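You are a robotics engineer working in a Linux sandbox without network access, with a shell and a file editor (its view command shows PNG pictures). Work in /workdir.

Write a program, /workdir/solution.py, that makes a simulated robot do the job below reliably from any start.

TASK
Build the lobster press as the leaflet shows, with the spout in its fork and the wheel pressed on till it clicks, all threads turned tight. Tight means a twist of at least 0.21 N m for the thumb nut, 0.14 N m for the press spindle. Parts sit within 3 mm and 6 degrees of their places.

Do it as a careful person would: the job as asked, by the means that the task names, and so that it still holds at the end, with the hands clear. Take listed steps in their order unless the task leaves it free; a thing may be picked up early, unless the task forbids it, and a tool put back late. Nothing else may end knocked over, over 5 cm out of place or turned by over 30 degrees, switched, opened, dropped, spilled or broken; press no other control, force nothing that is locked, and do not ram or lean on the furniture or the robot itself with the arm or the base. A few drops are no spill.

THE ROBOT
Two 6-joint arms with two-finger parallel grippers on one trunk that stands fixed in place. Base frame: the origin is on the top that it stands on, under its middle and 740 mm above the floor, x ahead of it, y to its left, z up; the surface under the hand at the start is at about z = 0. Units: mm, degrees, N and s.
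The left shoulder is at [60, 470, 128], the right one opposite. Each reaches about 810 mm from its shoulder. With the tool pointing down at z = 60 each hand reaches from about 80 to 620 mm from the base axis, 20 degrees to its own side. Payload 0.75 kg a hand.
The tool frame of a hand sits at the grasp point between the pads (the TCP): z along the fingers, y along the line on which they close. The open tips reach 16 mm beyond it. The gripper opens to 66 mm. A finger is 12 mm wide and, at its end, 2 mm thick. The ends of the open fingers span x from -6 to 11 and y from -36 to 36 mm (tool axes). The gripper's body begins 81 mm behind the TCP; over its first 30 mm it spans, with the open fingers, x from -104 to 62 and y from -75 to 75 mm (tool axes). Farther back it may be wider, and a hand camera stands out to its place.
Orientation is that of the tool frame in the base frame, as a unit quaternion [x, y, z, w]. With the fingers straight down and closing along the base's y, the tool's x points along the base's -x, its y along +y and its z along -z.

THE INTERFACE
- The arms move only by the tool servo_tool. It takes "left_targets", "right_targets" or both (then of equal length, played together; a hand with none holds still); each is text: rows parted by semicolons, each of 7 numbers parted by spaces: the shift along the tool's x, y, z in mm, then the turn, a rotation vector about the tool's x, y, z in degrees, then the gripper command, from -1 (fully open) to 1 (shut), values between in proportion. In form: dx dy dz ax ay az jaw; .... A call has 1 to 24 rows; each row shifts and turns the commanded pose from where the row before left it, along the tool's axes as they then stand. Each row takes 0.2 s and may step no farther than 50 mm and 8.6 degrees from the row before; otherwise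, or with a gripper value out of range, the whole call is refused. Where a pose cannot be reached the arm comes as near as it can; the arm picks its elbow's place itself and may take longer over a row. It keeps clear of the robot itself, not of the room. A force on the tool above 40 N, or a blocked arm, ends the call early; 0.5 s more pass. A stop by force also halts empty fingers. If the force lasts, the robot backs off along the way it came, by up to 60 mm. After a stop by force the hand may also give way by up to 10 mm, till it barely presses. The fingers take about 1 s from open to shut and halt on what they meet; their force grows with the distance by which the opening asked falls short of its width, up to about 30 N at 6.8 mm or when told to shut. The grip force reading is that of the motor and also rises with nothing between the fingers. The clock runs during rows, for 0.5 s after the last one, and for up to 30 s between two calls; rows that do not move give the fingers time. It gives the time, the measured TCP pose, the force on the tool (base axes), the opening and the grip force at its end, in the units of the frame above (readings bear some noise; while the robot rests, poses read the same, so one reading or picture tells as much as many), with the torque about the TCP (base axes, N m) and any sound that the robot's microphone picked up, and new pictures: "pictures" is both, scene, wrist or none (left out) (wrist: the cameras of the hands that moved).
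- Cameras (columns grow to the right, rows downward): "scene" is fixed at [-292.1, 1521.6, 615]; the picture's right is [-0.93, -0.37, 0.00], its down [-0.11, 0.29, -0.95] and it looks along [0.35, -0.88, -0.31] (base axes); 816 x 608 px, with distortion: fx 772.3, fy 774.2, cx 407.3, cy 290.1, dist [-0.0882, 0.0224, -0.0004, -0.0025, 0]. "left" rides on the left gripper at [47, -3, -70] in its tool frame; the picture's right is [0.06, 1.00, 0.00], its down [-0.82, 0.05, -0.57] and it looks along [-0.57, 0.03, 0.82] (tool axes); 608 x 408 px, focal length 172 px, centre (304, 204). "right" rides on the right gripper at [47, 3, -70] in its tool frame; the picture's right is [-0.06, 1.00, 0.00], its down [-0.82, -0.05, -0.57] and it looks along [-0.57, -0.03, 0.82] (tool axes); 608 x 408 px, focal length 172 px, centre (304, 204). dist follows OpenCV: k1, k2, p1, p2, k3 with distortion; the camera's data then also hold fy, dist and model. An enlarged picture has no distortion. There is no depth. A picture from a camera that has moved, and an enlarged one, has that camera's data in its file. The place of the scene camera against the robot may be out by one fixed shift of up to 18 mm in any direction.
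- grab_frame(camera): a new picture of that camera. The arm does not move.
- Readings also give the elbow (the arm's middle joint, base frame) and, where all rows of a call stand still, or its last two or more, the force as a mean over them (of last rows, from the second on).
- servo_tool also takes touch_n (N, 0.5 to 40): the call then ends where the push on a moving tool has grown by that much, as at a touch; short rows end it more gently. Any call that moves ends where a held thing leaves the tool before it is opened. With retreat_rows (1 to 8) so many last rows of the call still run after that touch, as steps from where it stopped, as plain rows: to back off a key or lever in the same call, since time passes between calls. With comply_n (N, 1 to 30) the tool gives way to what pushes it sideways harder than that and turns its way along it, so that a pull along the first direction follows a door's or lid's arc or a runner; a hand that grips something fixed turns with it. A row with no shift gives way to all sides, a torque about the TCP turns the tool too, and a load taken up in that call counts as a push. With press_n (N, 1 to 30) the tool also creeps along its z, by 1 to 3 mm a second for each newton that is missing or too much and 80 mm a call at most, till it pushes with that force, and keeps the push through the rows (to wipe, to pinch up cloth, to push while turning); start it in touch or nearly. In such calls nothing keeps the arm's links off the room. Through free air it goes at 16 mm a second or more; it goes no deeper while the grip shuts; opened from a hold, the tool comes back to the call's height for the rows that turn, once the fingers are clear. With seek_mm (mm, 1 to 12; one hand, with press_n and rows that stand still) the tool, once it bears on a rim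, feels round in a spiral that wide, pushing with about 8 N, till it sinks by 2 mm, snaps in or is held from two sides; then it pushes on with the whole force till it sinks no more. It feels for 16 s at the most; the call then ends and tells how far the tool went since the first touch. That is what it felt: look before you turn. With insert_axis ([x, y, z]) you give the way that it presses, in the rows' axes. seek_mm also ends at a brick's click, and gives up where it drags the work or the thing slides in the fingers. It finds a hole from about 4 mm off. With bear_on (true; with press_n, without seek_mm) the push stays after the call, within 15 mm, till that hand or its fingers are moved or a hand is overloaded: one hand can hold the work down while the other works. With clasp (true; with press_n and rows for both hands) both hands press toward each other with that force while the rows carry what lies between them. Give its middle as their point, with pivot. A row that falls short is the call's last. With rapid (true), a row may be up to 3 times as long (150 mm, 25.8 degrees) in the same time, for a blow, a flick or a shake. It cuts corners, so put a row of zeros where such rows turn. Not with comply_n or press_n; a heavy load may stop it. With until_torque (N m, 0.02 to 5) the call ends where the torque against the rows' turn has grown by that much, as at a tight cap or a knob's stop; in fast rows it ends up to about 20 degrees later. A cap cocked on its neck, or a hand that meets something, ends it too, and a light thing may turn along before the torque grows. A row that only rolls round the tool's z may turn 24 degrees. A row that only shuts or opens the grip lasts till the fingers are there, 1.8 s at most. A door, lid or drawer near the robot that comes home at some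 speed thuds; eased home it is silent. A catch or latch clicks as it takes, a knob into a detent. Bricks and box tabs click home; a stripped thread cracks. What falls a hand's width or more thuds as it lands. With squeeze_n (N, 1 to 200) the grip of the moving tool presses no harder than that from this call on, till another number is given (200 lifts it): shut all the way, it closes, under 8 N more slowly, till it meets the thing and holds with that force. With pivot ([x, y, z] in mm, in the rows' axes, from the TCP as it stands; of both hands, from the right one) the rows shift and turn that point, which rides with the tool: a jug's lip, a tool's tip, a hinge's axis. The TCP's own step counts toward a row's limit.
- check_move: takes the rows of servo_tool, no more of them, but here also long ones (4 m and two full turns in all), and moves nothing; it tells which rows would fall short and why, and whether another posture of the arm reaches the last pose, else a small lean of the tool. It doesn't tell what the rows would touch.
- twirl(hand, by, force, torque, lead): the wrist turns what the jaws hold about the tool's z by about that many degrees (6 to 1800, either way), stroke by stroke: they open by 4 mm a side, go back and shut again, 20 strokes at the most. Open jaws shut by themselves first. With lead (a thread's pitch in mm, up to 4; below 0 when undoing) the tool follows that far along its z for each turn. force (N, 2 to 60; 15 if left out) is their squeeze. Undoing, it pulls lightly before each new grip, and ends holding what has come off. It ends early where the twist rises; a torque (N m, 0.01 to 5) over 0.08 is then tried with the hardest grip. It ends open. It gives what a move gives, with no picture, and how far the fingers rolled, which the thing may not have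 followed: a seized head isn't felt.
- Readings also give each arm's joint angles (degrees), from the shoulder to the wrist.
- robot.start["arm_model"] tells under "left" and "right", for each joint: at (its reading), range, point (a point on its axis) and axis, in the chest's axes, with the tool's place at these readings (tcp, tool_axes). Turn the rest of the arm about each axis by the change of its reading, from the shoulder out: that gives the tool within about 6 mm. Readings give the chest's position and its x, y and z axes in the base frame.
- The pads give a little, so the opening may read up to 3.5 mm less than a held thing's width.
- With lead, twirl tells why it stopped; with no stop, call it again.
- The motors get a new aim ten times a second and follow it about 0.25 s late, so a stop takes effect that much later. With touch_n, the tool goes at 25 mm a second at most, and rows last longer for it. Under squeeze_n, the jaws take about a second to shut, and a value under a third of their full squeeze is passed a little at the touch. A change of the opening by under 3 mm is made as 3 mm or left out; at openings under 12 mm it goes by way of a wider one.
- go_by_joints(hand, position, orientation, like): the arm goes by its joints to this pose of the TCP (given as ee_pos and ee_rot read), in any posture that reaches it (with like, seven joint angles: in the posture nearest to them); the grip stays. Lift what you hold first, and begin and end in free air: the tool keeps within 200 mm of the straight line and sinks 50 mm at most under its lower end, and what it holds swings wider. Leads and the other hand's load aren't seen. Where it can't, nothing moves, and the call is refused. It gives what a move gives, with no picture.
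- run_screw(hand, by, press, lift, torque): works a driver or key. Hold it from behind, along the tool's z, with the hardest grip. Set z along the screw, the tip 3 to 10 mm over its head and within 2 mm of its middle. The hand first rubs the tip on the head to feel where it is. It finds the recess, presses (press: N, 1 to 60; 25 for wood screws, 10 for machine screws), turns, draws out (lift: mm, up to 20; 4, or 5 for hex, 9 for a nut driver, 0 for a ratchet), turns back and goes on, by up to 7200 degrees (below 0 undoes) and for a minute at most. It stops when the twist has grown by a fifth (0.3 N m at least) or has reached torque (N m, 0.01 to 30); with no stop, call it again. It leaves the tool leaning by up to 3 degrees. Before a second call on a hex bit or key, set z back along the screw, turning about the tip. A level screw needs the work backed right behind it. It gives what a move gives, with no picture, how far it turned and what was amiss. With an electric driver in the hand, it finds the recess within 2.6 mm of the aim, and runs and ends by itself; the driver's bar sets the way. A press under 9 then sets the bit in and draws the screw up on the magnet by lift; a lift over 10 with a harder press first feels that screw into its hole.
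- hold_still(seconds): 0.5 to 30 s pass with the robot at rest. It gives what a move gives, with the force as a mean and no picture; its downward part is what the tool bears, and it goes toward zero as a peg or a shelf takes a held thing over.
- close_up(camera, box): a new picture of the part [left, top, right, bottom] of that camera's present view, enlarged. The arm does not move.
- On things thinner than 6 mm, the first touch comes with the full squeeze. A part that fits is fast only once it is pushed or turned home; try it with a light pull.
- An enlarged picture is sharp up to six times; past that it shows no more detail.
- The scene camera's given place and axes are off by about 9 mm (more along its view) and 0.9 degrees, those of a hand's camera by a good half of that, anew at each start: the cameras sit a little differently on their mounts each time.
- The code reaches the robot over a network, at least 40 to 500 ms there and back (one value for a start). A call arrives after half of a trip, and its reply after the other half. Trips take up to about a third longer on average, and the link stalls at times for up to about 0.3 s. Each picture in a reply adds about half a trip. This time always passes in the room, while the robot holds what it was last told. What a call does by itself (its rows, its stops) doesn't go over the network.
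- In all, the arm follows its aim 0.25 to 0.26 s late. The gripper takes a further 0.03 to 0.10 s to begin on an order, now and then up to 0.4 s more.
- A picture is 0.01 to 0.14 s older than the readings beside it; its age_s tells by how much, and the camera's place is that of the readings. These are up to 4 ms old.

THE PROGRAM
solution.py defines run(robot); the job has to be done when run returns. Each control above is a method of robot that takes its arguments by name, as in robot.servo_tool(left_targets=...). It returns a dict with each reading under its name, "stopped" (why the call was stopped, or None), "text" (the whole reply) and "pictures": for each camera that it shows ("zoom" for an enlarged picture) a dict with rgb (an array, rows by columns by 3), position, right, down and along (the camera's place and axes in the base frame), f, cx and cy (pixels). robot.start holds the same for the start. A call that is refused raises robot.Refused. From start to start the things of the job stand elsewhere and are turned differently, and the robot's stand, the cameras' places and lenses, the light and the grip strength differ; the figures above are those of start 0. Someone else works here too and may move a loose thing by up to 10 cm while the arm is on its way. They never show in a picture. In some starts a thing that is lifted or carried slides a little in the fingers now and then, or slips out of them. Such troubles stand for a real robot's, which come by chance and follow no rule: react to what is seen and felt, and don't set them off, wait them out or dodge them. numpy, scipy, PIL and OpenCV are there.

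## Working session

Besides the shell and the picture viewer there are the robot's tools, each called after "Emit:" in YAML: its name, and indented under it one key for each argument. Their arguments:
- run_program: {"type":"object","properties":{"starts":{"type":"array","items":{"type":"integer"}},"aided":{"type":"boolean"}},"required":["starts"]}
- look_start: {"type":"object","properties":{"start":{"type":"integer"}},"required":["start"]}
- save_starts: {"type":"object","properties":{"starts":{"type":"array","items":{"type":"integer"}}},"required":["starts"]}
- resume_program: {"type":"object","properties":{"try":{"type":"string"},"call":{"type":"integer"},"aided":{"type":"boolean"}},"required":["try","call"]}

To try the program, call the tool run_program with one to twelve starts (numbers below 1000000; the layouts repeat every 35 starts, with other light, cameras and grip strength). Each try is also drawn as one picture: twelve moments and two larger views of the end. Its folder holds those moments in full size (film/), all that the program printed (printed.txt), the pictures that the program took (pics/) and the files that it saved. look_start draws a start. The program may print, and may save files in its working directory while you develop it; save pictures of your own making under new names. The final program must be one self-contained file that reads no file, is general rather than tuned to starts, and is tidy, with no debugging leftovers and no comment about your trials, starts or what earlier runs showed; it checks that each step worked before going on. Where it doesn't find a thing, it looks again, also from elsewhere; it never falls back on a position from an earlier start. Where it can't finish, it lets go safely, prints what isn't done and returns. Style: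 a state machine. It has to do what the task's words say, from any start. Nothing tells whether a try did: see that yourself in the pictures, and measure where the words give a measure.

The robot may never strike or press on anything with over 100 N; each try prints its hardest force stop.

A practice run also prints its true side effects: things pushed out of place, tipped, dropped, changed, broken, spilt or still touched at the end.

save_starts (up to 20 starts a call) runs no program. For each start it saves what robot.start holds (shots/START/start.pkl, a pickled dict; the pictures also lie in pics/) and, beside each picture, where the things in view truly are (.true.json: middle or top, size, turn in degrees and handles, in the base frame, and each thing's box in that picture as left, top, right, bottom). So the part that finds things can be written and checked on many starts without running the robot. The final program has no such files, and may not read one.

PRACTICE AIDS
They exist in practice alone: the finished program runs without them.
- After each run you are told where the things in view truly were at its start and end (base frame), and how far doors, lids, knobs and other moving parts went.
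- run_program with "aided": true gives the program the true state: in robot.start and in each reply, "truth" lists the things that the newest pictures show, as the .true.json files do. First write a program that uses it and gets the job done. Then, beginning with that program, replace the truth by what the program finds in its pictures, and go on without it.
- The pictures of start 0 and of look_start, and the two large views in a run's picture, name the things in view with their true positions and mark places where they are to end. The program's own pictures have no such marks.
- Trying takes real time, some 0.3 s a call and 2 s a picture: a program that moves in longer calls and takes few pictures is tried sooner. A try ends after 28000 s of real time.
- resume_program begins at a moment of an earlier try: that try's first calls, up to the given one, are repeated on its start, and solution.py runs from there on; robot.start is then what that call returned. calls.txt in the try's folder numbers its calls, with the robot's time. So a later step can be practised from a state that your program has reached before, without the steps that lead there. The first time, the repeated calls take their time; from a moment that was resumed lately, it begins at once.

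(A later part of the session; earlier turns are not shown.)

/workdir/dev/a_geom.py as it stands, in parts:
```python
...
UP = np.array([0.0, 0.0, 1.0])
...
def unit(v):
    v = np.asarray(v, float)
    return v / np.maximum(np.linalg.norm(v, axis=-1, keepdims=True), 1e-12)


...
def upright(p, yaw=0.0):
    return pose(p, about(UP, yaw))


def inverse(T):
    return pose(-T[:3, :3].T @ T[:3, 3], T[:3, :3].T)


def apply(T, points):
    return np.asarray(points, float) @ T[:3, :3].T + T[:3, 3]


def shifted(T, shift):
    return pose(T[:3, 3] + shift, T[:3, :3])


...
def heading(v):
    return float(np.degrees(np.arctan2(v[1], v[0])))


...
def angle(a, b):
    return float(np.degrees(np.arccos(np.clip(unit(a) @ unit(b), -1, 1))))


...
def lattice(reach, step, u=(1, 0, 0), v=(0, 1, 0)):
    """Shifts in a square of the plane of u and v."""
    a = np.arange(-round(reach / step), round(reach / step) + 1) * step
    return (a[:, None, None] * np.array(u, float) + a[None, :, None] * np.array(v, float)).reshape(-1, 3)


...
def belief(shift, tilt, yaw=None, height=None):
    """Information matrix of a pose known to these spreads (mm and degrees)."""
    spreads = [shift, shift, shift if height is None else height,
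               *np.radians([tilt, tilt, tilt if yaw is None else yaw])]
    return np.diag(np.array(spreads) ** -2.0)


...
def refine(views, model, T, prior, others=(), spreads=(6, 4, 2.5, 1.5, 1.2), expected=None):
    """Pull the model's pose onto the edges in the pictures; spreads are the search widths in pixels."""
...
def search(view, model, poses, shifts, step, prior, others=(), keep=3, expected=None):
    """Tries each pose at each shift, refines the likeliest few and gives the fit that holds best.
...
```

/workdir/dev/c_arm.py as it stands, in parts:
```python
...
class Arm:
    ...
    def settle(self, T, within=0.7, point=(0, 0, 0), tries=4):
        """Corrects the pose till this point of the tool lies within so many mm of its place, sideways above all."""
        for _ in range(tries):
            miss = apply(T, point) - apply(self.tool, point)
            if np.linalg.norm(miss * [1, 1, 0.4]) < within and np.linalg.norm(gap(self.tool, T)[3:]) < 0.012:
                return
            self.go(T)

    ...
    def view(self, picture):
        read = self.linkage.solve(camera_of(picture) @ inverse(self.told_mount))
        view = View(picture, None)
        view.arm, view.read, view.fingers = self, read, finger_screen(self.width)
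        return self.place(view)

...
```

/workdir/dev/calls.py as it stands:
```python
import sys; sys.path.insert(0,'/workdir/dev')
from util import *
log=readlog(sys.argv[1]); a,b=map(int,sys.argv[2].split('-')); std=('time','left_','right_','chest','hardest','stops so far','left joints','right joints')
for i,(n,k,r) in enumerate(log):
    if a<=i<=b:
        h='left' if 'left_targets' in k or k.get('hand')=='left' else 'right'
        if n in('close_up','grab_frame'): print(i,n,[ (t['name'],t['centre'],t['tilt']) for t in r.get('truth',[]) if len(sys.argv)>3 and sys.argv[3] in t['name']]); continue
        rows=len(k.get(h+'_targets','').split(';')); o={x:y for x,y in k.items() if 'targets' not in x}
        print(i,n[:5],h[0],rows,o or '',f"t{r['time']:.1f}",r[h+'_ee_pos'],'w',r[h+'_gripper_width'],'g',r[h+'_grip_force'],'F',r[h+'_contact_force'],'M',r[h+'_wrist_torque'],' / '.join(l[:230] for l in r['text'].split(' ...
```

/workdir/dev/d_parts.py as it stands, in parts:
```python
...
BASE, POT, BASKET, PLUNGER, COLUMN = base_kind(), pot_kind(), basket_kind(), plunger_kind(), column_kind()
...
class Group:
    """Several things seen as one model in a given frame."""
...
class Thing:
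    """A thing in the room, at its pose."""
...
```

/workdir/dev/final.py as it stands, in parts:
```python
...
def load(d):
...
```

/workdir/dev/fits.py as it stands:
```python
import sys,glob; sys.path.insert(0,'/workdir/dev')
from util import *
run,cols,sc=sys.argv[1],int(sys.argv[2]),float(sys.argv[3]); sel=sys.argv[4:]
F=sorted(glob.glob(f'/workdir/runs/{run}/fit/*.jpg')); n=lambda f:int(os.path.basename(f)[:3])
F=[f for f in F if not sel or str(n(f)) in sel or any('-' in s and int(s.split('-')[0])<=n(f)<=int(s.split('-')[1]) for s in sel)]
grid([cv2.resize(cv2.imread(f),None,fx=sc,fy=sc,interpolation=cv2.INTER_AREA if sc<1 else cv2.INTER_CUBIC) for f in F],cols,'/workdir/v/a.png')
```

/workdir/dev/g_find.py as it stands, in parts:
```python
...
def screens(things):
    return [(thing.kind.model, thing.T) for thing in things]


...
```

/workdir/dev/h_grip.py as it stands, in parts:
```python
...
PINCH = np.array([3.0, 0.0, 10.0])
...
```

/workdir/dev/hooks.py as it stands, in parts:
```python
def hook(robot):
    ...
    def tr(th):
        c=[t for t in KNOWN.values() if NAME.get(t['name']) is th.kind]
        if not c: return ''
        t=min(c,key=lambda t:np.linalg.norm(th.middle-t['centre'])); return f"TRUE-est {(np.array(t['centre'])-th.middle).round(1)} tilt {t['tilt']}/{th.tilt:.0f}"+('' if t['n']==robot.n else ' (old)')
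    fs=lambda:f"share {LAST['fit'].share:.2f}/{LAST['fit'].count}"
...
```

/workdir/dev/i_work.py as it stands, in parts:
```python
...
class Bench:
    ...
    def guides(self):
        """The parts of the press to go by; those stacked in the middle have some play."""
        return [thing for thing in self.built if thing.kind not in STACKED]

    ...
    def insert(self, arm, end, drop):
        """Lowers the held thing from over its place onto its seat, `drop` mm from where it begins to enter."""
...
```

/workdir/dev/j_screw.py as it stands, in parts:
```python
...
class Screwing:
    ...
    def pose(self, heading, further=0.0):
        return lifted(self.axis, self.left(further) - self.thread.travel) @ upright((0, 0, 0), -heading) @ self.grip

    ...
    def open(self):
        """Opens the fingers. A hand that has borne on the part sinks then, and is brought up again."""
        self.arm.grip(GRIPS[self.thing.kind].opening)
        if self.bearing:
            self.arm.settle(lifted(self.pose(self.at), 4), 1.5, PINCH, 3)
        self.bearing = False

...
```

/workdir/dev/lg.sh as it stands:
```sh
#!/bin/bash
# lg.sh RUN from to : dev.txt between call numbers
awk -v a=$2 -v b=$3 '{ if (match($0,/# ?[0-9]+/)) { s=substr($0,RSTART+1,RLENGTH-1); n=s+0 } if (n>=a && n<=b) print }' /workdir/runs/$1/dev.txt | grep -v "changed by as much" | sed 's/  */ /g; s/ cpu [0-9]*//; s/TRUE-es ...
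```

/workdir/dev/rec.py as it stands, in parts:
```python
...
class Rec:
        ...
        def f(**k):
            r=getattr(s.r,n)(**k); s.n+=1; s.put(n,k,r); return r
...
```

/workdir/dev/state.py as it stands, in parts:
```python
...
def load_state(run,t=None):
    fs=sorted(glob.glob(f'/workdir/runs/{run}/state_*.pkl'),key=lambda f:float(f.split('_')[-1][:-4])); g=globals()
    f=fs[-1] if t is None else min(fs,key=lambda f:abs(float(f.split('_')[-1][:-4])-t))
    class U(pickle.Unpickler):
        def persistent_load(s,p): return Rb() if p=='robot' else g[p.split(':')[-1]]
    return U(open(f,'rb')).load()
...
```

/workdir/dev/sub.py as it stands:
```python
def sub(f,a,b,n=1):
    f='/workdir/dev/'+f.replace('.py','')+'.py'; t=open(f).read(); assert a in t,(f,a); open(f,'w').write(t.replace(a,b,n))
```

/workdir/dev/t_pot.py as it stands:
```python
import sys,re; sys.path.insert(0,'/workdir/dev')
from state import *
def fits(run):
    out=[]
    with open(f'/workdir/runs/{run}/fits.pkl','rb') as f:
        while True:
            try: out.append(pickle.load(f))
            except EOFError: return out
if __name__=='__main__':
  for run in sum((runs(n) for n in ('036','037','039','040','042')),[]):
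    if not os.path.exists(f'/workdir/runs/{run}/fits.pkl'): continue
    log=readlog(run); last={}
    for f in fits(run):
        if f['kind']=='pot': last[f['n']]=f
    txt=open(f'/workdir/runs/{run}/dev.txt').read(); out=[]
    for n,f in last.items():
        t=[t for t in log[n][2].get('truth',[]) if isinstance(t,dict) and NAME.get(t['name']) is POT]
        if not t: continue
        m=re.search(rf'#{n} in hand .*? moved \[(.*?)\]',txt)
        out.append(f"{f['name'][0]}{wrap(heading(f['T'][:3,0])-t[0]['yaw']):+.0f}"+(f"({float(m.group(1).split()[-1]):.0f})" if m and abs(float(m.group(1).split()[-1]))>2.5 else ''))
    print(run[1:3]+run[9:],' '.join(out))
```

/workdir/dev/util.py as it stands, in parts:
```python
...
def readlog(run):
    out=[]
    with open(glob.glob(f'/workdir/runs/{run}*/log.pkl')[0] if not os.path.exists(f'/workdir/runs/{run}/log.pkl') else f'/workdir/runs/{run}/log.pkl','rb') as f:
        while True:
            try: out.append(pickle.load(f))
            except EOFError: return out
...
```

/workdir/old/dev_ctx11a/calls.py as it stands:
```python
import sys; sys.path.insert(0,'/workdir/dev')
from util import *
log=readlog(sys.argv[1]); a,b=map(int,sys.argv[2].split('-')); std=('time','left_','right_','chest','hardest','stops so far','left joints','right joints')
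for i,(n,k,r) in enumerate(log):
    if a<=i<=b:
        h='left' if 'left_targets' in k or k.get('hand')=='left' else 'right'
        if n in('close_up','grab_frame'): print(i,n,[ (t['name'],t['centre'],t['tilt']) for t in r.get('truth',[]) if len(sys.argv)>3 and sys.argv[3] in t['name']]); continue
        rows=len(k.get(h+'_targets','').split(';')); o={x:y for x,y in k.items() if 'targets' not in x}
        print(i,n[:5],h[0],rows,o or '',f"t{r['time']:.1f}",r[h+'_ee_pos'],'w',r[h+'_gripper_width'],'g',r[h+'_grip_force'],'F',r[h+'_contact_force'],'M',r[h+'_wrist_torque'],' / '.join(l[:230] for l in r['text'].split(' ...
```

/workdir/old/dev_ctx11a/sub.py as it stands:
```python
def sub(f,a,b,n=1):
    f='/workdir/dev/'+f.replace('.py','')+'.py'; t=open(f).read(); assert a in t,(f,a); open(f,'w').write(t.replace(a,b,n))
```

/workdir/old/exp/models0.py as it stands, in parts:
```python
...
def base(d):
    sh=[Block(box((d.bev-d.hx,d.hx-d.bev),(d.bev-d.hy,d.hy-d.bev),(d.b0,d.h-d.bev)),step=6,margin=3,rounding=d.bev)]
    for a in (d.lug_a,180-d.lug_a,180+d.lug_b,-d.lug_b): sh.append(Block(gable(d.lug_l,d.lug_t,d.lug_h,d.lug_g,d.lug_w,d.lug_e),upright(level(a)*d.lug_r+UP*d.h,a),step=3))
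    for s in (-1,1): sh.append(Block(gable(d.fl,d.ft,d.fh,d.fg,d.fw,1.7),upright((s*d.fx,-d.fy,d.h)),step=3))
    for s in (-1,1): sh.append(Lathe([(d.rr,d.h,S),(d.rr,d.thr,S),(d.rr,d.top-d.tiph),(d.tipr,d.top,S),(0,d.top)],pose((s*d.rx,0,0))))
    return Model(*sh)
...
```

```bash
cd /workdir; cat dev/final.py | cut -c1-250; python3 dev/final.py 045 | cut -c1-200; for s in 70 97 98 99; do echo == $s; awk '/^CHOOSE basket/{p=1} /^CHOOSE plunger/{p=0} p' runs/045_start$s/dev.txt | grep "lower\|centred\|seated\|register\|in hand\|TROUBLE" | sed 's/  */ /g; s/ cpu [0-9]*//; s/TRUE-est/T/' | cut -c1-130 | tail -n +3 | head -24; done
```

```text
"""last known true poses of a run: errors against the base's seats.  final.py RUNPREFIX"""
import sys,glob,pickle,numpy as np
def load(d):
    last={}
    with open(d+'/log.pkl','rb') as f:
        while True:
            try: n,k,r=pickle.load(f)
            except EOFError: break
            seen={}
            for t in r.get('truth') or []:
                if isinstance(t,dict): seen.setdefault(t['name'],[]).append(t)
            for nm,ts in seen.items():
                if len(ts)>=len(last.get(nm,[])): last[nm]=ts
    return last
for d in sorted(glob.glob('/workdir/runs/'+sys.argv[1]+'*')):
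    L=load(d)
    if '-k' in sys.argv: print(L['juice pot'],L['thumb nut']); break
    B=L['press base'][0]; yaw=B['yaw']; a=np.radians(yaw); R=np.array([[np.cos(a),np.sin(a)],[-np.sin(a),np.cos(a)]]); out=[]
    for nm,off in (('juice pot',(0,-2.8)),('shell basket',(0,0)),('plunger',(0,0)),('column',(85,0)),('yoke',(0,0)),('thumb nut',(85,0)),('press spindle',(0,0)),('hand wheel',(0,0))):
        for t in L.get(nm,[]):
            p=R@(np.array(t['centre'][:2])-B['centre'][:2]); o=np.array(off)*(np.sign(p[0]) if off[0] else 1)
            out.append(f"{nm.split()[-1][:3]} {np.linalg.norm(p-o):.1f}/{t['centre'][2]:.0f}"+(f"/y{(t['yaw']-yaw+180)%360-180:.1f}" if nm=='juice pot' else '')+(f"/t{t['tilt']}" if t['tilt']>1 else ''))
    print(d.split('/')[-1],' '.join(out))
045_start70 pot 1.7/53/y0.0 bas 3.2/68 plu 1.4/111 col 1.4/90 col 0.9/90 yok 1.4/168 nut 0.7/185 nut 0.5/185 spi 1.4/173 whe 1.4/213
045_start72 pot 0.8/53/y0.0 bas 1.0/68 plu 1.4/111 col 0.7/90 col 0.7/90 yok 1.0/168 nut 0.7/185 nut 0.7/185 spi 1.0/173 whe 1.4/213
045_start75 pot 0.8/53/y0.0 bas 1.0/68 plu 1.0/111 col 1.5/90 col 0.5/90 yok 1.0/168 nut 0.5/185 nut 0.5/185 spi 1.0/173 whe 1.0/213
045_start78 pot 1.7/53/y0.0 bas 0.0/68 plu 1.0/111 col 1.4/90 col 0.5/90 yok 1.0/168 nut 1.5/185 nut 0.5/185 spi 1.0/173 whe 1.0/213
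045_start79 pot 0.9/53/y-1.0 bas 0.0/68 plu 1.0/111 col 1.2/90 col 0.3/90 yok 1.0/168 nut 0.3/185 nut 0.3/185 spi 1.0/173 whe 1.0/213
045_start83 pot 0.9/53/y-1.0 bas 0.0/68 plu 0.0/111 col 0.7/90 col 0.5/90 yok 0.0/168 nut 0.8/185 nut 0.8/185 spi 0.0/173 whe 0.0/213
045_start87 pot 0.6/53/y0.0 bas 0.0/68 plu 0.0/111 col 1.4/90 col 0.7/90 yok 0.0/168 nut 1.3/185 nut 0.7/185 spi 0.0/173 whe 0.0/213
045_start92 pot 1.7/53/y0.0 bas 1.0/68 plu 1.0/111 col 0.9/90 col 0.9/90 yok 1.0/168 nut 0.7/185 nut 0.8/185 spi 1.0/173 whe 1.0/213
045_start96 pot 0.5/53/y0.0 bas 1.0/68 plu 1.0/111 col 1.2/90 col 1.1/90 yok 1.4/168 nut 0.4/185 nut 1.1/185 spi 1.4/173 whe 1.4/213
045_start97 pot 1.2/53/y1.0 bas 0.0/68 plu 1.0/111 col 0.5/90 col 1.0/90 yok 1.0/168 nut 0.5/185 nut 0.5/185 spi 1.0/173 whe 1.0/213
045_start98 pot 1.8/53/y1.0 bas 0.0/68 plu 1.0/111 col 0.7/90 col 0.8/90 yok 1.0/168 nut 0.8/185 nut 0.8/185 spi 1.0/173 whe 0.0/213
045_start99 pot 1.4/53/y0.0 bas 1.0/68 plu 1.0/111 col 0.3/90 col 1.1/90 yok 0.0/168 nut 0.8/185 nut 1.1/185 spi 0.0/173 whe 0.0/213
== 70
 #92 register share 0.84/239 [-0.3 0.5 -0.3]
 #92 register share 0.80/314 [-0.3 0.5 -0.3]
 #104 lower left -2.3 [0.5 -0.2 -2.3 -0.4 -0.2 -0.0] F [-2.3 1.3 -1.2] w 2.7
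 #105 in hand w 2.7 share 0.77/87 moved [-0.4 -0.5 -1.1 0.5 -0.2 0.0] T [-0. 1.7 1.5] tilt 0/1
 #109 centred [-0.1 0.1 1.1]
 #113 register share 0.86/242 [-0.5 0.3 -0.3]
 #113 seated False share 1.00/120 grade 0.66 [0.1 3.4 -2.0 -0.0 -0.5 0.0] T [-0.5 4.6 0. ] tilt 0/0
 #115 register share 0.91/272 [-0. -0.1 0.1]
 #115 seated False share 0.92/133 grade 0.66 [0.2 2.2 -1.0 -0.5 -0.2 0.1] T [-0.5 4.6 0. ] tilt 0/0
!! TROUBLE #115 check: the basket does not show on its seat
 #130 in hand w 3.0 share 0.66/119 moved [-0.3 -0.4 -0.6 0.2 -0.6 -0.0] T [-0.7 2.5 1.2] tilt 0/1
 #133 in hand w 3.0 share 0.70/120 moved [0.8 -0.2 0.9 0.1 0.5 0.0] T [-1.8 0.7 2. ] tilt 1/1
 #134 register share 0.90/188 [0.5 0.4 0.3]
 #134 register share 0.82/267 [0.5 0.4 0.3]
 #147 lower left -2.8 [1.4 -0.4 -2.8 -0.9 -0.5 -0.0] F [ 2.9 -4.5 1.1] w 3.0
 #148 in hand w 3.0 share 0.72/83 moved [-1.0 -0.2 0.4 0.3 -0.7 -0.0] T [-1.7 1.9 2.3] tilt 0/1
 #155 centred [ 0.1 1.3 -0.2]
 #159 register share 0.90/197 [ 0.2 0. -0. ]
 #159 seated False share 0.99/120 grade 0.80 [2.6 1.4 -1.9 -0.3 -0.1 -0.1] T [0.5 3.6 0. ] tilt 0/0
 #161 register share 0.92/266 [-0.3 0. 0. ]
 #161 seated False share 0.96/135 grade 0.80 [1.7 1.2 -1.1 -0.3 -0.2 0.1] T [0.5 3.6 0. ] tilt 0/0
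!! TROUBLE #161 check: the basket does not show on its seat
 #178 in hand w 2.3 share 0.68/117 moved [-0.3 0.5 0.2 -0.6 -0.5 -0.0] T [-0.6 2.2 2.4] tilt 0/1
 #181 in hand w 2.3 share 0.66/117 moved [0.5 -1.0 -0.4 0.7 0.4 0.0] T [-1.5 1.3 2.1] tilt 1/1
== 97
 #94 register share 0.89/215 [-0.4 0.1 0.3]
 #94 register share 0.81/299 [-0.4 0.1 0.2]
 #100 lower left -3.3 [0.3 -0.4 -3.3 -0.4 -0.3 -0.0] F [-2.3 3.2 2.4] w 2.9
 #101 in hand w 2.9 share 0.79/86 moved [0.2 -0.7 -0.2 0.4 0.2 0.0] T [-7. 2.9 2.9] tilt 0/1
 #108 centred [ 0.9 -0.2 -0.7]
 #112 register share 0.90/193 [-0.4 0.2 -0.5]
 #112 seated False share 0.95/121 grade 0.69 [2.1 1.9 -2.3 0.1 0.2 -0.1] T [-5.8 4.3 0. ] tilt 0/0
 #114 register share 0.86/346 [-0.2 0.1 -0.2]
 #114 seated False share 0.96/136 grade 0.69 [1.6 1.6 -1.7 0.0 0.5 0.1] T [-5.8 4.3 0. ] tilt 0/0
!! TROUBLE #114 check: the basket does not show on its seat
 #132 in hand w 2.2 share 0.83/108 moved [-0.8 0.2 2.1 -0.5 -0.6 0.0] T [-7. 3.1 3.2] tilt 1/1
 #134 in hand w 2.2 share 0.80/108 moved [0.2 -0.1 0.1 0.1 0.1 0.0] T [-8. 2.1 3.5] tilt 1/1
 #135 register share 0.86/214 [-0.6 0.2 -0.1]
 #135 register share 0.78/292 [-0.6 0.2 -0.1]
 #146 lower left -2.9 [0.3 -0.7 -2.9 -0.5 -0.3 -0.2] F [-0.6 1.1 -2.7] w 2.2
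 #147 in hand w 2.2 share 0.82/82 moved [0.6 0.1 -0.2 -0.0 0.4 -0.0] T [-7.6 2.9 2.5] tilt 0/0
 #148 centred [-0.1 -0.4 -1.5]
 #152 register share 0.90/198 [-0.9 -0. -0.5]
 #152 seated True share 0.93/122 grade 0.86 [-1.0 0.8 -2.3 0.1 0.2 -0.1] T [-7.8 3.3 0. ] tilt 0/0
== 98
 #99 register share 0.92/106 [-0.7 0.3 0.4]
 #99 register share 0.74/192 [-0.5 0.2 0.6]
 #113 lower left -2.6 [1.4 -1.9 -2.6 -0.8 -0.7 -0.2] F [ 1.3 -1. 3.7] w 2.9
 #114 in hand w 2.9 share 0.79/89 moved [1.8 -1.2 0.6 0.7 1.1 -0.1] T [-4.9 2.2 2.6] tilt 0/1
 #121 centred [ 0.3 0.6 -0.9]
 #125 register share 0.90/134 [-0.8 0.2 0.1]
 #125 seated False share 0.91/119 grade 0.72 [0.5 2.4 -1.6 0.1 0.1 0.1] T [-4.7 3.1 0. ] tilt 0/0
 #127 register share 0.82/221 [ 0.2 0.4 -0.1]
 #127 seated False share 0.96/136 grade 0.72 [1.8 2.1 -1.2 -0.1 -0.3 -0.0] T [-4.7 3.1 0. ] tilt 0/0
!! TROUBLE #127 check: the basket does not show on its seat
 #144 in hand w 2.9 share 0.81/107 moved [-0.7 0.4 -0.2 -0.1 -0.7 -0.0] T [-5.3 0.9 0.7] tilt 1/0
 #146 in hand w 2.9 share 0.78/108 moved [0.1 0.2 -0.0 -0.1 0.1 -0.0] T [-5.3 0.6 0.3] tilt 1/1
 #149 register share 0.87/119 [-0.8 0.3 0.5]
 #149 register share 0.71/205 [-0.8 0.3 0.4]
 #160 lower left 1.6 [0.2 1.6 1.6 0.2 0.1 -0.1] F [-2.4 2.6 -4.8] w 2.9
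 #161 in hand w 2.9 share 0.82/78 moved [-0.2 -0.4 -0.1 0.2 -0.1 0.0] T [-5.1 1.3 1.4] tilt 1/0
 #168 centred [0.2 0.2 3.8]
 #172 register share 0.90/136 [-0.7 0.3 0.3]
 #172 seated True share 0.92/113 grade 0.87 [-0.7 2.4 -1.2 0.1 0.2 0.1] T [-5.7 3.1 0. ] tilt 0/0
== 99
 #104 register share 0.87/182 [ 0.4 0.4 -0.7]
 #104 register share 0.68/270 [ 0.4 0.3 -0.7]
 #112 lower left -2.4 [0.4 -0.4 -2.4 -0.2 -0.1 -0.1] F [-1.4 2.9 -2.1] w 3.0
 #113 in hand w 3.0 share 0.76/89 moved [-1.0 -0.9 -0.9 0.6 -0.6 0.0] T [1.3 3.2 2.2] tilt 1/1
 #120 centred [ 0.6 -0.1 0.3]
 #124 register share 0.87/181 [ 0.1 0.2 -0.9]
 #124 seated False share 0.99/117 grade 0.73 [2.0 2.3 -2.9 -0.0 -0.4 0.1] T [3. 5.2 0. ] tilt 0/0
 #126 register share 0.88/225 [-0.4 -0.3 -0.2]
 #126 seated False share 0.96/134 grade 0.73 [0.9 2.2 -2.2 0.3 0.2 -0.0] T [3. 5.2 0. ] tilt 0/0
!! TROUBLE #126 check: the basket does not show on its seat
 #141 in hand w 2.7 share 0.72/116 moved [-0.4 0.5 -0.8 -0.1 -0.1 -0.0] T [1.9 2.7 2.9] tilt 0/0
 #143 in hand w 2.7 share 0.76/117 moved [0.1 0.4 -0.1 -0.2 0.1 -0.0] T [2. 3.6 2.3] tilt 1/0
 #144 register share 0.88/103 [ 0.4 0.2 -0.4]
 #144 register share 0.76/195 [ 0.4 0.2 -0.5]
 #157 lower left -1.7 [0.9 -0.7 -1.7 -0.4 -0.3 -0.1] F [-0.7 2.3 -2.7] w 2.7
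 #158 in hand w 2.7 share 0.75/91 moved [-0.7 -0.4 -0.0 0.3 -0.5 0.0] T [1.1 3.6 2.4] tilt 0/1
 #162 centred [-0.3 0.1 0.9]
 #166 register share 0.93/121 [-0.1 0.4 -0.4]
 #166 seated True share 0.95/119 grade 0.86 [-0.2 2.6 -2.6 0.2 -0.3 -0.0] T [1. 5.2 0. ] tilt 0/0
```

```bash
cd /workdir; cat > dev/t_swing.py <<'E'
import sys,re; sys.path.insert(0,'/workdir/dev')
from t_pot import *
num=lambda s:np.array([float(x) for x in s.split()])
rows={'basket':[],'pot':[],'plunger':[]}
for run in sum((runs(n) for n in ('037','039','040','042','045')),[]):
    F=fits(run); L=open(f'/workdir/runs/{run}/dev.txt').read().split('\n')
    for i,l in enumerate(L):
        m=re.match(r'\s*#(\d+) centred \[(.*)\]',l)
        if not m: continue
        n=int(m.group(1)); c=num(m.group(2)); f=[f for f in F if f['n']<=n and f['name']=='find_in_hand'][-1]
        reg0=num(re.search(r'\[(.*)\]',[x for x in L[:i] if 'register' in x][-2 if f['kind']!='pot' else -1]).group(1))
        S=[];reg=None
        for x in L[i+1:i+9]:
            if 'register' in x: reg=num(re.search(r'\[(.*)\]',x).group(1))
            if ' seated ' in x: S.append(num(re.search(r'\[(.*?)\]',x).group(1))[:3]-reg)
            if 'CHOOSE' in x or 'TROUBLE' in x: break
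        if not S: continue
        z0={'pot':22,'basket':26,'plunger':90}[f['kind']]+reg0[2]; h=c[2]+z0-f['T'][2,3]
        u=unit((apply(f['tool'],PINCH)-f['T'][:3,3])*[1,1,0]); d=np.mean(S,0)-c
        rows[f['kind']].append((h,d[:2]@u[:2],d[:2]@[-u[1],u[0]],c[:2]@u[:2],np.hypot(*np.mean(S,0)[:2])))
for k,r in rows.items():
    r=np.array(r); A=np.c_[r[:,0],np.ones(len(r))]; p=np.linalg.lstsq(A,r[:,1],rcond=None)[0]
    print(k,len(r),'h',r[:,0].mean().round(2),r[:,0].std().round(2),'toward fingers',r[:,1].mean().round(2),r[:,1].std().round(2),'fit',p,'resid',(r[:,1]-A@p).std().round(2),'across',r[:,2].mean().round(2),r[:,2].std().round(2),'final',np.percentile(r[:,4],[50,90,100]))
r=np.array(rows['basket']); print(r[np.argsort(r[:,0])][::3,:3].round(1).T)
E
python3 dev/t_swing.py
```

```text
basket 62 h 1.57 0.91 toward fingers 0.46 1.01 fit [0.23 0.1 ] resid 0.99 across 0.44 0.8 final [1.14 2.42 3.16]
pot 55 h 1.49 1.16 toward fingers 0.33 0.7 fit [0.01 0.32] resid 0.7 across 0.04 0.68 final [0.89 1.43 1.58]
plunger 55 h 1.65 1.05 toward fingers 0.31 0.79 fit [0.08 0.18] resid 0.78 across -0.06 0.91 final [1.08 1.85 2.5 ]
[[-0.5 -0.1  0.   0.5  0.9  1.1  1.4  1.4  1.5  1.6  1.6  1.8  1.8  2.   2.1  2.2  2.3  2.5  2.5  2.7  2.9]
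 [ 0.2 -1.1 -0.   1.2  1.  -0.9  0.2  0.6 -0.2 -0.2  1.3 -0.1  0.8  1.7  1.4  2.  -0.1 -0.1 -0.2  1.5  1.4]
 [ 0.7  0.2  0.1 -0.4  0.6  0.2  0.6 -1.3  0.1  1.3  1.1 -0.1  0.3  0.6 -1.9  0.7 -0.4 -0.1  1.  -0.4  1.5]]
```

```bash
cd /workdir; cat > dev/t_swing.py <<'E'
import sys,re; sys.path.insert(0,'/workdir/dev')
from t_pot import *
num=lambda s:np.array([float(x) for x in s.split()])
rows=[]
for run in sum((runs(n) for n in ('037','039','040','042','045')),[]):
    F=fits(run); L=open(f'/workdir/runs/{run}/dev.txt').read().split('\n'); log=None
    for i,l in enumerate(L):
        m=re.match(r'\s*#(\d+) centred \[(.*)\]',l)
        if not m: continue
        n=int(m.group(1)); c=num(m.group(2)); f=[f for f in F if f['n']<=n and f['name']=='find_in_hand'][-1]
        if f['kind']!='basket': continue
        log=log or readlog(run); tr=lambda k,nm:next((np.array(t['centre'],float) for t in log[k][2].get('truth',[]) if t['name']==nm),None)
        S=[];reg=None;ns=None
        for x in L[i+1:i+9]:
            if 'register' in x: reg=num(re.search(r'\[(.*)\]',x).group(1))
            if ' seated ' in x: S.append(num(re.search(r'\[(.*?)\]',x).group(1))[:3]-reg); ns=ns or int(re.search(r'#(\d+)',x).group(1))
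            if 'CHOOSE' in x or 'TROUBLE' in x: break
        if not S: continue
        B=tr(ns,'press base'); t0=tr(f['n'],'shell basket'); t1=tr(ns,'shell basket'); pot=tr(ns,'juice pot')
        hand='left' if 'left_targets' in log[n][1] or 'left_targets' in log[n+1][1] else 'right'
        P=lambda k:np.array(next(log[j][2][hand+'_ee_pos'] for j in range(k,0,-1) if hand+'_ee_pos' in log[j][2]))
        mv=P(n)-P(f['n']); op=P(n+1)-P(n)
        u=unit((apply(f['tool'],PINCH)-f['T'][:3,3])*[1,1,0])[:2]; R=np.array([u,[-u[1],u[0]]])
        rows.append(np.r_[(t1-B)[:2],(t0+mv-B)[:2]-c[:2],(t1-t0-mv)[:2],S[0][:2]-(t1-B)[:2],S[-1][:2]-(t1-B)[:2] if len(S)>1 else [np.nan]*2,R@(t1-t0-mv)[:2],mv[:2],op[:2],u,heading(f['tool'][:3,0])])
        if np.hypot(*(t1-B)[:2])>2: print(run[1:3]+run[9:],'final',(t1-B)[:2],'before',(t0-B)[:2],'c',c,'mv',mv.round(1),'open',op.round(1),'u',u.round(1),'seen',np.round(S,1)[:,:2].tolist(),'tilt',round(angle(f['T'][:3,2],UP),1))
r=np.array(rows)
for k,nm in enumerate(('final','est err','moved after','seen1-true','seen2-true','moved(u,v)','hand mv','open mv','u')): print(nm,np.nanmean(r[:,2*k:2*k+2],0).round(2),np.nanstd(r[:,2*k:2*k+2],0).round(2))
E
python3 dev/t_swing.py
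```

```text
374 final [1. 2.] before [1. 2.] c [ 0.7 -0.5 -1.7] mv [0. 0. 0.] open [-0.1  0.2  0.1] u [ 0.6 -0.8] seen [[0.9, 1.5], [0.7, 1.2]] tilt 0.3
3720 final [-1.  3.] before [ 1. -1.] c [-0.6  0.6 -3. ] mv [-2.3  5.2  0.3] open [ 0.5 -0.7  0.1] u [0.3 1. ] seen [[-1.0, 2.5], [-0.5, 3.3]] tilt 1.0
397 final [1. 2.] before [ 3. -2.] c [-0.1 -0.3 -1.6] mv [-1.2  4.   1.8] open [-0.5 -1.1  1.5] u [0.7 0.7] seen [[0.8, 2.3], [1.0, 1.9]] tilt 1.2
3919 final [-1. -2.] before [ 2. -2.] c [-0.5 -0.6  1. ] mv [-2.3  0.   2.3] open [ 0.  -0.1  0.1] u [0.5 0.9] seen [[-0.9, -1.0]] tilt 0.1
3930 final [-1.  3.] before [1. 0.] c [-1.2  1.5 -2. ] mv [-0.9  3.5  1.7] open [ 0.4 -0.5  1.1] u [0.4 0.9] seen [[-1.3, 3.2], [-0.7, 2.8]] tilt 0.5
4239 final [ 2. -2.] before [ 2. -2.] c [0.  0.1 0.1] mv [0.1 1.6 1.4] open [ 0.8 -0.8  0.6] u [ 0.4 -0.9] seen [[2.5, -1.7], [1.6, -0.7]] tilt 1.3
4240 final [1. 2.] before [-1.  0.] c [-0.5  0.2  1.6] mv [0.6 1.8 2.5] open [ 0.9 -1.  -0.1] u [0.7 0.7] seen [[0.8, 2.1], [0.5, 1.5]] tilt 0.8
4263 final [1. 2.] before [ 2. -1.] c [-0.1  0.4  0.2] mv [-1.6  2.8  2. ] open [ 0.7 -1.5 -0.4] u [0.4 0.9] seen [[0.5, 2.4], [0.1, 1.7]] tilt 1.4
4570 final [1. 3.] before [1. 1.] c [-0.1  0.1  1.1] mv [-0.7  1.2  2.2] open [ 0.2 -0.3  0.5] u [0.9 0.4] seen [[0.6, 3.1], [0.2, 2.3]] tilt 0.7
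4570 final [2. 2.] before [2. 1.] c [ 0.1  1.3 -0.2] mv [-1.   2.2  2.6] open [ 0.1 -0.1  0.2] u [0.1 1. ] seen [[2.4, 1.4], [2.0, 1.2]] tilt 0.6
4570 final [1. 2.] before [1. 1.] c [-0.5 -0.2  1.5] mv [-0.1  1.4  2.1] open [ 0.5 -0.8  1.1] u [-0.2  1. ] seen [[1.1, 1.5]] tilt 1.1
4597 final [2. 2.] before [1. 0.] c [ 0.9 -0.2 -0.7] mv [0.2 1.3 2.5] open [0.4 0.  0. ] u [0.5 0.8] seen [[2.5, 1.7], [1.8, 1.5]] tilt 0.7
4599 final [2. 2.] before [1. 0.] c [ 0.6 -0.1  0.3] mv [0.7 2.  1.7] open [-0.1  0.2  0.3] u [1.  0.1] seen [[1.9, 2.1], [1.3, 2.5]] tilt 1.0
final [0.13 0.35] [0.91 1.27]
est err [-0.03  0.45] [0.93 1.14]
moved after [ 0.16 -0.14] [0.62 0.6 ]
seen1-true [-0.07  0.22] [0.42 0.55]
seen2-true [-0.14 -0.02] [0.47 0.64]
moved(u,v) [ 0.08 -0.07] [0.63 0.62]
hand mv [-0.67  0.95] [0.77 1.29]
open mv [ 0.1 -0.4] [0.42 0.57]
u [0.43 0.61] [0.34 0.57]
```

```bash
cd /workdir; cat > dev/t_centre.py <<'E'
import sys,re; sys.path.insert(0,'/workdir/dev')
from t_pot import *
num=lambda s:np.array([float(x) for x in s.split()])
KIND={'basket':BASKET,'plunger':PLUNGER,'pot':POT}; TN={'basket':'shell basket','plunger':'plunger','pot':'juice pot'}
def cases(want):
  for run in sum((runs(n) for n in ('037','039','040','042','045')),[]):
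    F=fits(run); L=open(f'/workdir/runs/{run}/dev.txt').read().split('\n'); log=None
    for i,l in enumerate(L):
        m=re.match(r'\s*#(\d+) centred \[(.*)\]',l)
        if not m: continue
        n=int(m.group(1)); c=num(m.group(2)); f=[f for f in F if f['n']<=n and f['name']=='find_in_hand'][-1]
        if f['kind']!=want: continue
        log=log or readlog(run); tr=lambda k,nm:next((np.array(t['centre'],float) for t in log[k][2].get('truth',[]) if t['name']==nm),None)
        S=[];reg=None;ns=None
        for x in L[i+1:i+9]:
            if 'register' in x: reg=num(re.search(r'\[(.*)\]',x).group(1))
            if ' seated ' in x: S.append(num(re.search(r'\[(.*?)\]',x).group(1))[:3]-reg); ns=ns or int(re.search(r'#(\d+)',x).group(1))
            if 'CHOOSE' in x or 'TROUBLE' in x: break
        if not S: continue
        hand='left' if 'left_targets' in log[n+1][1] else 'right'
        P=lambda k:np.array(next(log[j][2][hand+'_ee_pos'] for j in range(k,0,-1) if hand+'_ee_pos' in log[j][2]))
        t0=max(l[2].get('time',0) for l in log[:n+1]); j=load_state(run,t0); a=next(a for a in j.room.arms if a.name==hand)
        p=dict(next(iter(log[f['n']][2]['pictures'].values()))); p['rgb']=cv2.imdecode(np.frombuffer(p['rgb'],np.uint8),1); a.width=f['width']
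        B=tr(ns,'press base'); final=0.5*(np.mean(S,0)+tr(ns,TN[want])-B-(j.bench.base.T[:3,:3]@KIND[want].middle*[1,1,0] if 0 else 0))
        if want=='pot': final=np.mean(S,0)
        reg0=num(re.search(r'\[(.*)\]',[x for x in L[:i] if 'register' in x][-2 if want!='pot' else -1]).group(1))
        yield dict(run=run,n=n,f=f,p=p,j=j,a=a,final=final[:2],mv=(P(n)-P(f['n']))[:2],c=c[:2],reg0=reg0,before=(tr(f['n'],TN[want])-B)[:2])
if __name__=='__main__':
    kind=KIND[sys.argv[1]]; R=[]
    for d in cases(sys.argv[1]):
        v=d['a'].view(d['p']); b=d['j'].bench; T=d['f']['T']; th=Thing(kind,T); top=kind.corners[:,2].max()
        built=[t for t in b.built if t.kind is not kind]; b.built=built
        centre=pose(th.middle); guides=b.guides(); hiding=screens([th,*(o for o in built if o not in guides)])
        fit=search(v,Group(guides,centre),[centre],lattice(6,1.5),1.5,belief(1.5,0.1,0.5,0.7),hiding,expected=centre)
        reg=(fit.T[:3,3]-centre[:3,3])[:2]; base=b.base.T[:2,3]; want=d['final']-d['mv']
        E=[apply(T,(0,0,z))[:2]-base-r-want for r in (d['reg0'][:2],reg) for z in (0,top/2,top)]
        flat=refine([v],kind.model,upright((*apply(T,(0,0,top))[:2],T[2,3]),heading(T[:3,0])),belief(3,0.1,3,3),screens(built),(2.5,1.5,1.2))
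        E+= [flat.T[:2,3]-base-r-want for r in (d['reg0'][:2],reg)]
        R.append(np.r_[np.ravel(E),fit.share,fit.count])
    R=np.array(R); np.save('/tmp/R.npy',R)
    for k,nm in enumerate(('foot','mid','top','foot same','mid same','top same','flat','flat same')): e=R[:,2*k:2*k+2]; print(nm,e.mean(0),e.std(0),np.percentile(np.hypot(*e.T),[50,90,100]))
    print(np.percentile(R[:,-2:],[0,10,50],axis=0))
E
timeout 570 python3 dev/t_centre.py basket
```

```text
foot [-0.15 -0.14] [0.78 0.84] [0.97 1.83 2.44]
mid [-0.15 -0.01] [0.63 0.66] [0.75 1.37 1.98]
top [-0.16  0.12] [0.59 0.65] [0.74 1.39 1.92]
foot same [-0.25 -0.13] [0.81 0.81] [0.86 1.78 4.14]
mid same [-0.26  0.01] [0.66 0.62] [0.65 1.28 3.64]
top same [-0.26  0.14] [0.62 0.59] [0.63 1.28 3.38]
flat [-0.15  0.13] [0.58 0.66] [0.76 1.4  1.97]
flat same [-0.25  0.15] [0.62 0.61] [0.66 1.3  3.4 ]
[[  0.64  67.  ]
 [  0.8   93.9 ]
 [  0.87 130.5 ]]
```

```bash
cd /workdir; (timeout 570 python3 dev/t_centre.py plunger > /tmp/pl.txt 2>&1 &) ; timeout 560 python3 dev/t_centre.py pot | head -3; sleep 15; head -6 /tmp/pl.txt; grep -h centred runs/045*/dev.txt | sed 's/.*\[//; s/\]//' | awk '{d=sqrt($1*$1+$2*$2); printf "%.1f ", d}'
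```

```text
foot [-0.04  0.04] [0.49 0.53] [0.66 1.03 1.57]
mid [-0.1   0.05] [0.44 0.53] [0.58 0.97 1.87]
top [-0.15  0.07] [0.44 0.56] [0.56 1.06 2.2 ]
foot [-0.05 -0.12] [0.48 0.47] [0.61 1.03 1.31]
mid [-0.   -0.12] [0.55 0.53] [0.65 1.13 1.65]
top [ 0.04 -0.13] [0.77 0.7 ] [0.93 1.45 2.42]
foot same [-0.06 -0.05] [0.47 0.49] [0.52 0.92 2.08]
mid same [-0.01 -0.06] [0.54 0.55] [0.58 1.26 2.05]
top same [ 0.03 -0.07] [0.77 0.72] [0.79 1.54 2.27]
0.0 0.1 1.3 0.5 0.3 0.5 0.3 0.1 0.5 0.3 0.3 0.4 0.4 0.7 0.4 0.5 0.3 0.4 0.3 0.4 0.2 0.4 0.6 1.7 0.4 0.3 0.4 1.2 0.1 0.6 0.9 0.4 0.1 0.1 0.7 0.3 0.3 0.6 0.6 0.3 0.3 
```

```bash
cd /workdir; f(){ grep -n -B$3 -A$4 "$2" runs/045_start$1/dev.txt | grep -v "changed by as much" | sed 's/^[0-9]*[-:]//; s/  */ /g; s/ cpu [0-9]*//; s/TRUE-est/T/' | cut -c1-140; echo ======; }; f 92 "no clear way" 3 1; f 83 "above 40\|force stop\|exceed" 6 6; grep -n "STOP" runs/045_start83/dev.txt | grep -v "changed by\|torque grew" | cut -c1-160; f 79 "plunger does not come" 6 0; f 97 "TROUBLE.*column is not" 4 9
```

```text
 #561 recheck share 0.78/131 grade 0.71 T [-0.7 0.1 0.8] tilt 90/87
 #570 in hand w 6.9 share 0.76/122 moved [2.2 0.3 -1.4 -0.0 1.1 0.1] T [-0.3 -0.8 -0.3] tilt 89/87
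CARRY spindle #570 t 976
!! TROUBLE #570 carry: the right arm finds no clear way
RECOVER spindle #570 t 976
CARRY spindle #571 t 979
!! TROUBLE #571 carry: the right arm finds no clear way
RECOVER spindle #571 t 979
CARRY spindle #571 t 979
!! TROUBLE #571 carry: the right arm finds no clear way
RECOVER spindle #571 t 979
======
======
211:   # 644 STOP stopped in row 1 (right hand): the force on the tool passed its limit at 40 N (the readings are from after the
CARRY plunger #127 t 254
 #130 in hand w 21.2 share 0.97/87 moved [-0.4 -0.0 5.3 0.0 -0.7 -0.0] T [-2.3 1.8 -1.1] tilt 2/2
 #132 register share 0.91/91 [-0.3 0.2 -0.1]
 #132 register share 0.84/186 [-0.2 0. -0. ]
 #140 lower left 7.7 [0.6 -0.9 7.7 -0.9 -0.6 -0.2] F [ 2.4 -2.7 1.1] w 21.2
 #142 in hand w 21.2 share 0.66/67 moved [-2.6 -0.2 3.0 0.3 0.4 0.0] T [-1.4 1.3 -3.8] tilt 1/3
!! TROUBLE #142 carry: the plunger does not come to rest on its seat
======
 route 0.1 right open 37.0 direct lean 58->58
 route 0.1 right open 37.0 direct lean 50->50
TAKE column #183 t 331
 ! recheck the column is not where it was
!! TROUBLE #186 take: the column is not where it was
RECOVER column #186 t 340
CHOOSE column #186 t 340
FIND column #186 t 340
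 #188 hunt column 0.72 [ 455. -212. 67.] t0 | 0.18 [ 477. -196. 72.] t3 T [-5.4 5.7 5. ] tilt 0/0
 #188 hunt column 0.17 [ 460. -157. 21.] t86 | 0.17 [ 484. -164. 15.] t91 T [-9.9 26.4 51.2] tilt 0/86
 #192 hunt column 0.72 [ 455. -212. 68.] t0 | 0.06 [ 462. -180. 69.] t2 T [-5.3 5.7 4.1] tilt 0/0
 #192 hunt column 0.08 [ 452. -224. 16.] t88 | 0.08 [ 450. -231. 17.] t88 T [-1.6 17.8 56.3] tilt 0/88
CHOOSE column #192 t 354
 route 0.1 right open 37.0 direct lean 50->50
 route 0.1 right open 37.0 direct lean 58->58
TAKE column #192 t 354
 ! recheck the column is not where it was
!! TROUBLE #194 take: the column is not where it was
RECOVER column #194 t 361
CHOOSE column #194 t 361
FIND column #194 t 361
 #196 hunt column 0.71 [ 456. -212. 67.] t0 | 0.17 [ 477. -196. 72.] t2 T [-5.5 5.8 4.8] tilt 0/0
 #196 hunt column 0.29 [ 489. -170. 23.] t84 | 0.18 [ 460. -157. 14.] t94 T [-39.5 -35.5 49.4] tilt 0/84
 #200 hunt column 0.70 [ 455. -212. 68.] t0 | 0.06 [ 463. -180. 69.] t2 T [-5.4 6. 4. ] tilt 0/0
 #200 hunt column 0.09 [ 490. -169. 13.] t89 | 0.09 [ 452. -224. 16.] t88 T [-39.5 -37.2 58.9] tilt 0/89
CHOOSE column #200 t 375
 route 0.1 right open 37.0 direct lean 50->50
======
```

```bash
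cd /workdir; python3 - <<'E'
import sys; sys.path.insert(0,'dev')
from sub import sub
sub('i_work',"""        foot = arm.load.T[:3, 3]
        miss = (seat[:3, 3] - apply(arm.tool, foot)) * [1, 1, 0]
        arm.settle(shifted(arm.tool, miss + 2 * UP), 0.6, foot, 7)
""","""        between_fingers = apply(inverse(arm.load.T), PINCH)
        on_axis = apply(arm.load.T, between_fingers * UP)
        miss = (seat[:3, 3] - apply(arm.tool, on_axis)) * [1, 1, 0]
        arm.settle(shifted(arm.tool, miss + 2 * UP), 0.6, on_axis, 10)
""")
E
dev/lg.sh 045_start83 612 660 150; python3 dev/calls.py 045_start83 640-646 | cut -c1-260; dev/lg.sh 045_start92 571 600 150 | tail -n +6;  dev/lg.sh 045_start97 200 225 120 | tail -n +4; python3 dev/fits.py 045_start97 3 1.0 186 194 202-204
```

```text
 #613 follow_press share 0.88/820 T [-2.1 -2.2 0. ] tilt 0/0
CHOOSE spindle #613 t 1080
FIND spindle #613 t 1080
 #615 hunt spindle 0.36 [ 275. -126. 44.] t2 | 0.31 [ 274. -129. 61.] t4 T [ 14.7 -10.6 -24.9] tilt 90/2
 #615 hunt spindle 0.51 [ 292. -136. 22.] t88 | 0.42 [ 291. -138. 37.] t90 T [-2.1 -1.2 -3.4] tilt 90/88
 #619 hunt spindle 0.20 [ 283. -136. 44.] t3 | 0.16 [ 268. -129. 48.] t2 T [ 6.6 -0.9 -25.2] tilt 90/3
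 #619 hunt spindle 0.53 [ 292. -135. 19.] t93 | 0.38 [ 291. -136. 19.] t92 T [-1.9 -1.6 0.1] tilt 90/93
CHOOSE spindle #619 t 1090
 route 1.0 right open 46.5 direct lean 23->70
TAKE spindle #619 t 1090
 #621 recheck share 0.90/154 grade 0.63 T [-1.5 -2.4 0.1] tilt 90/90
 #630 in hand w 28.8 share 0.90/130 moved [-0.5 -0.0 0.4 2.7 -0.2 -0.8] T [-1.2 -1.6 0.3] tilt 90/90
CARRY spindle #630 t 1105
 #632 in hand w 28.8 share 0.90/124 moved [0.9 -0.1 2.4 0.0 2.1 0.1] T [-1. -2.4 -1.6] tilt 2/2
 #634 register share 0.69/196 [-0.3 0.7 0.3]
 # 644 STOP stopped in row 1 (right hand): the force on the tool passed its limit at 40 N (the readings are from after the
 #647 lower left 0.8 [-0.5 -0.2 0.8 0.4 0.0 0.1] F [ 1.5 1.2 -0.1] w 28.8
FASTEN spindle #647 t 1127
TIGHTEN spindle #652 t 1134
 #652 strokes left lean 8 span 224.0 turned 28
640 servo r 1  t1117.2 [352.1, 46.2, 231.6] w 28.8 g 32.7 F [-1.1, -1.1, -1.2] M [0.0, 0.03, -0.04] 
641 servo r 2 {'touch_n': 9.0} t1118.7 [351.0, 46.6, 219.0] w 28.8 g 33.5 F [0.3, 1.0, 0.5] M [-0.03, 0.01, 0.11] 
642 servo r 1 {'touch_n': 9.0} t1119.5 [350.7, 46.2, 216.5] w 28.8 g 32.4 F [0.4, -0.5, -0.1] M [-0.08, 0.01, 0.1] 
643 servo r 2 {'touch_n': 12.0} t1121.0 [349.6, 44.7, 195.9] w 28.8 g 32.8 F [0.3, -0.3, 0.0] M [-0.02, 0.01, 0.08] 
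644 servo r 1 {'touch_n': 7.0} t1122.0 [350.2, 45.2, 193.5] w 28.8 g 32.9 F [1.6, 4.2, -0.8] M [0.03, 0.06, 0.04] stopped in row 1 (right hand): the force on the tool passed its limit at 40 N (the readings are from after the stop); the commanded pose is now th
645 servo r 1 {'touch_n': 7.0} t1123.4 [350.5, 45.6, 191.8] w 28.8 g 32.6 F [0.7, 0.4, 1.5] M [-0.17, -0.02, 0.01] stopped in row 1 (right hand): the force on the tool changed by as much as was asked; the commanded pose now lies on the row's line, as far along
646 servo r 1 {'touch_n': 7.0} t1125.0 [350.5, 45.6, 191.9] w 28.8 g 33.5 F [1.7, 1.2, -0.2] M [-0.14, -0.04, -0.03] stopped in row 1 (right hand): the force on the tool changed by as much as was asked; the commanded pose now lies on the row's line, as far alo
RECOVER spindle #571 t 979
SET_DOWN spindle #571 t 979
 #574 in hand w 6.9 share 0.67/124 moved [-1.1 -0.2 3.8 0.0 -1.3 0.3] T [0.4 1. 3.2] tilt 91/88
CHOOSE spindle #581 t 998
 route 1.3 right open 46.5 direct lean 18->80
TAKE spindle #581 t 998
 #584 recheck share 0.75/154 grade 0.59 T [ 0.7 1.1 -0.8] tilt 78/79
 #586 recheck share 0.84/166 grade 0.60 T [-0. 1.4 0.5] tilt 78/78
 #595 in hand w 29.0 share 0.80/142 moved [0.6 -0.1 -0.6 0.0 -0.1 0.1] T [-0.3 0.9 0.6] tilt 78/78
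CARRY spindle #595 t 1016
 #598 in hand w 28.7 share 0.89/137 moved [0.2 -0.1 0.9 2.9 0.3 -0.5] T [ 0.4 -0.7 -1.9] tilt 1/1
 route 0.1 right open 37.0 direct lean 50->50
 route 0.1 right open 37.0 direct lean 58->58
TAKE column #200 t 375
 #202 recheck share 0.95/150 grade 0.79 T [-5.4 3.4 1.9] tilt 0/0
 #210 in hand w 18.6 share 0.97/138 moved [0.7 0.0 -0.1 -0.0 -0.3 0.0] T [-6. 4.9 1.1] tilt 1/1
CARRY column #210 t 395
 #213 in hand w 18.6 share 0.92/138 moved [0.3 0.1 -1.5 -0.0 1.1 0.1] T [-7.8 2.2 0.6] tilt 1/2
 #215 register share 0.96/101 [ 0.9 -1.3 -0.7]
 #225 lower left -0.0 [-2.7 2.7 -0.0 0.7 0.1 0.2] F [ 0.7 -0.1 -0.7] w 18.6
```

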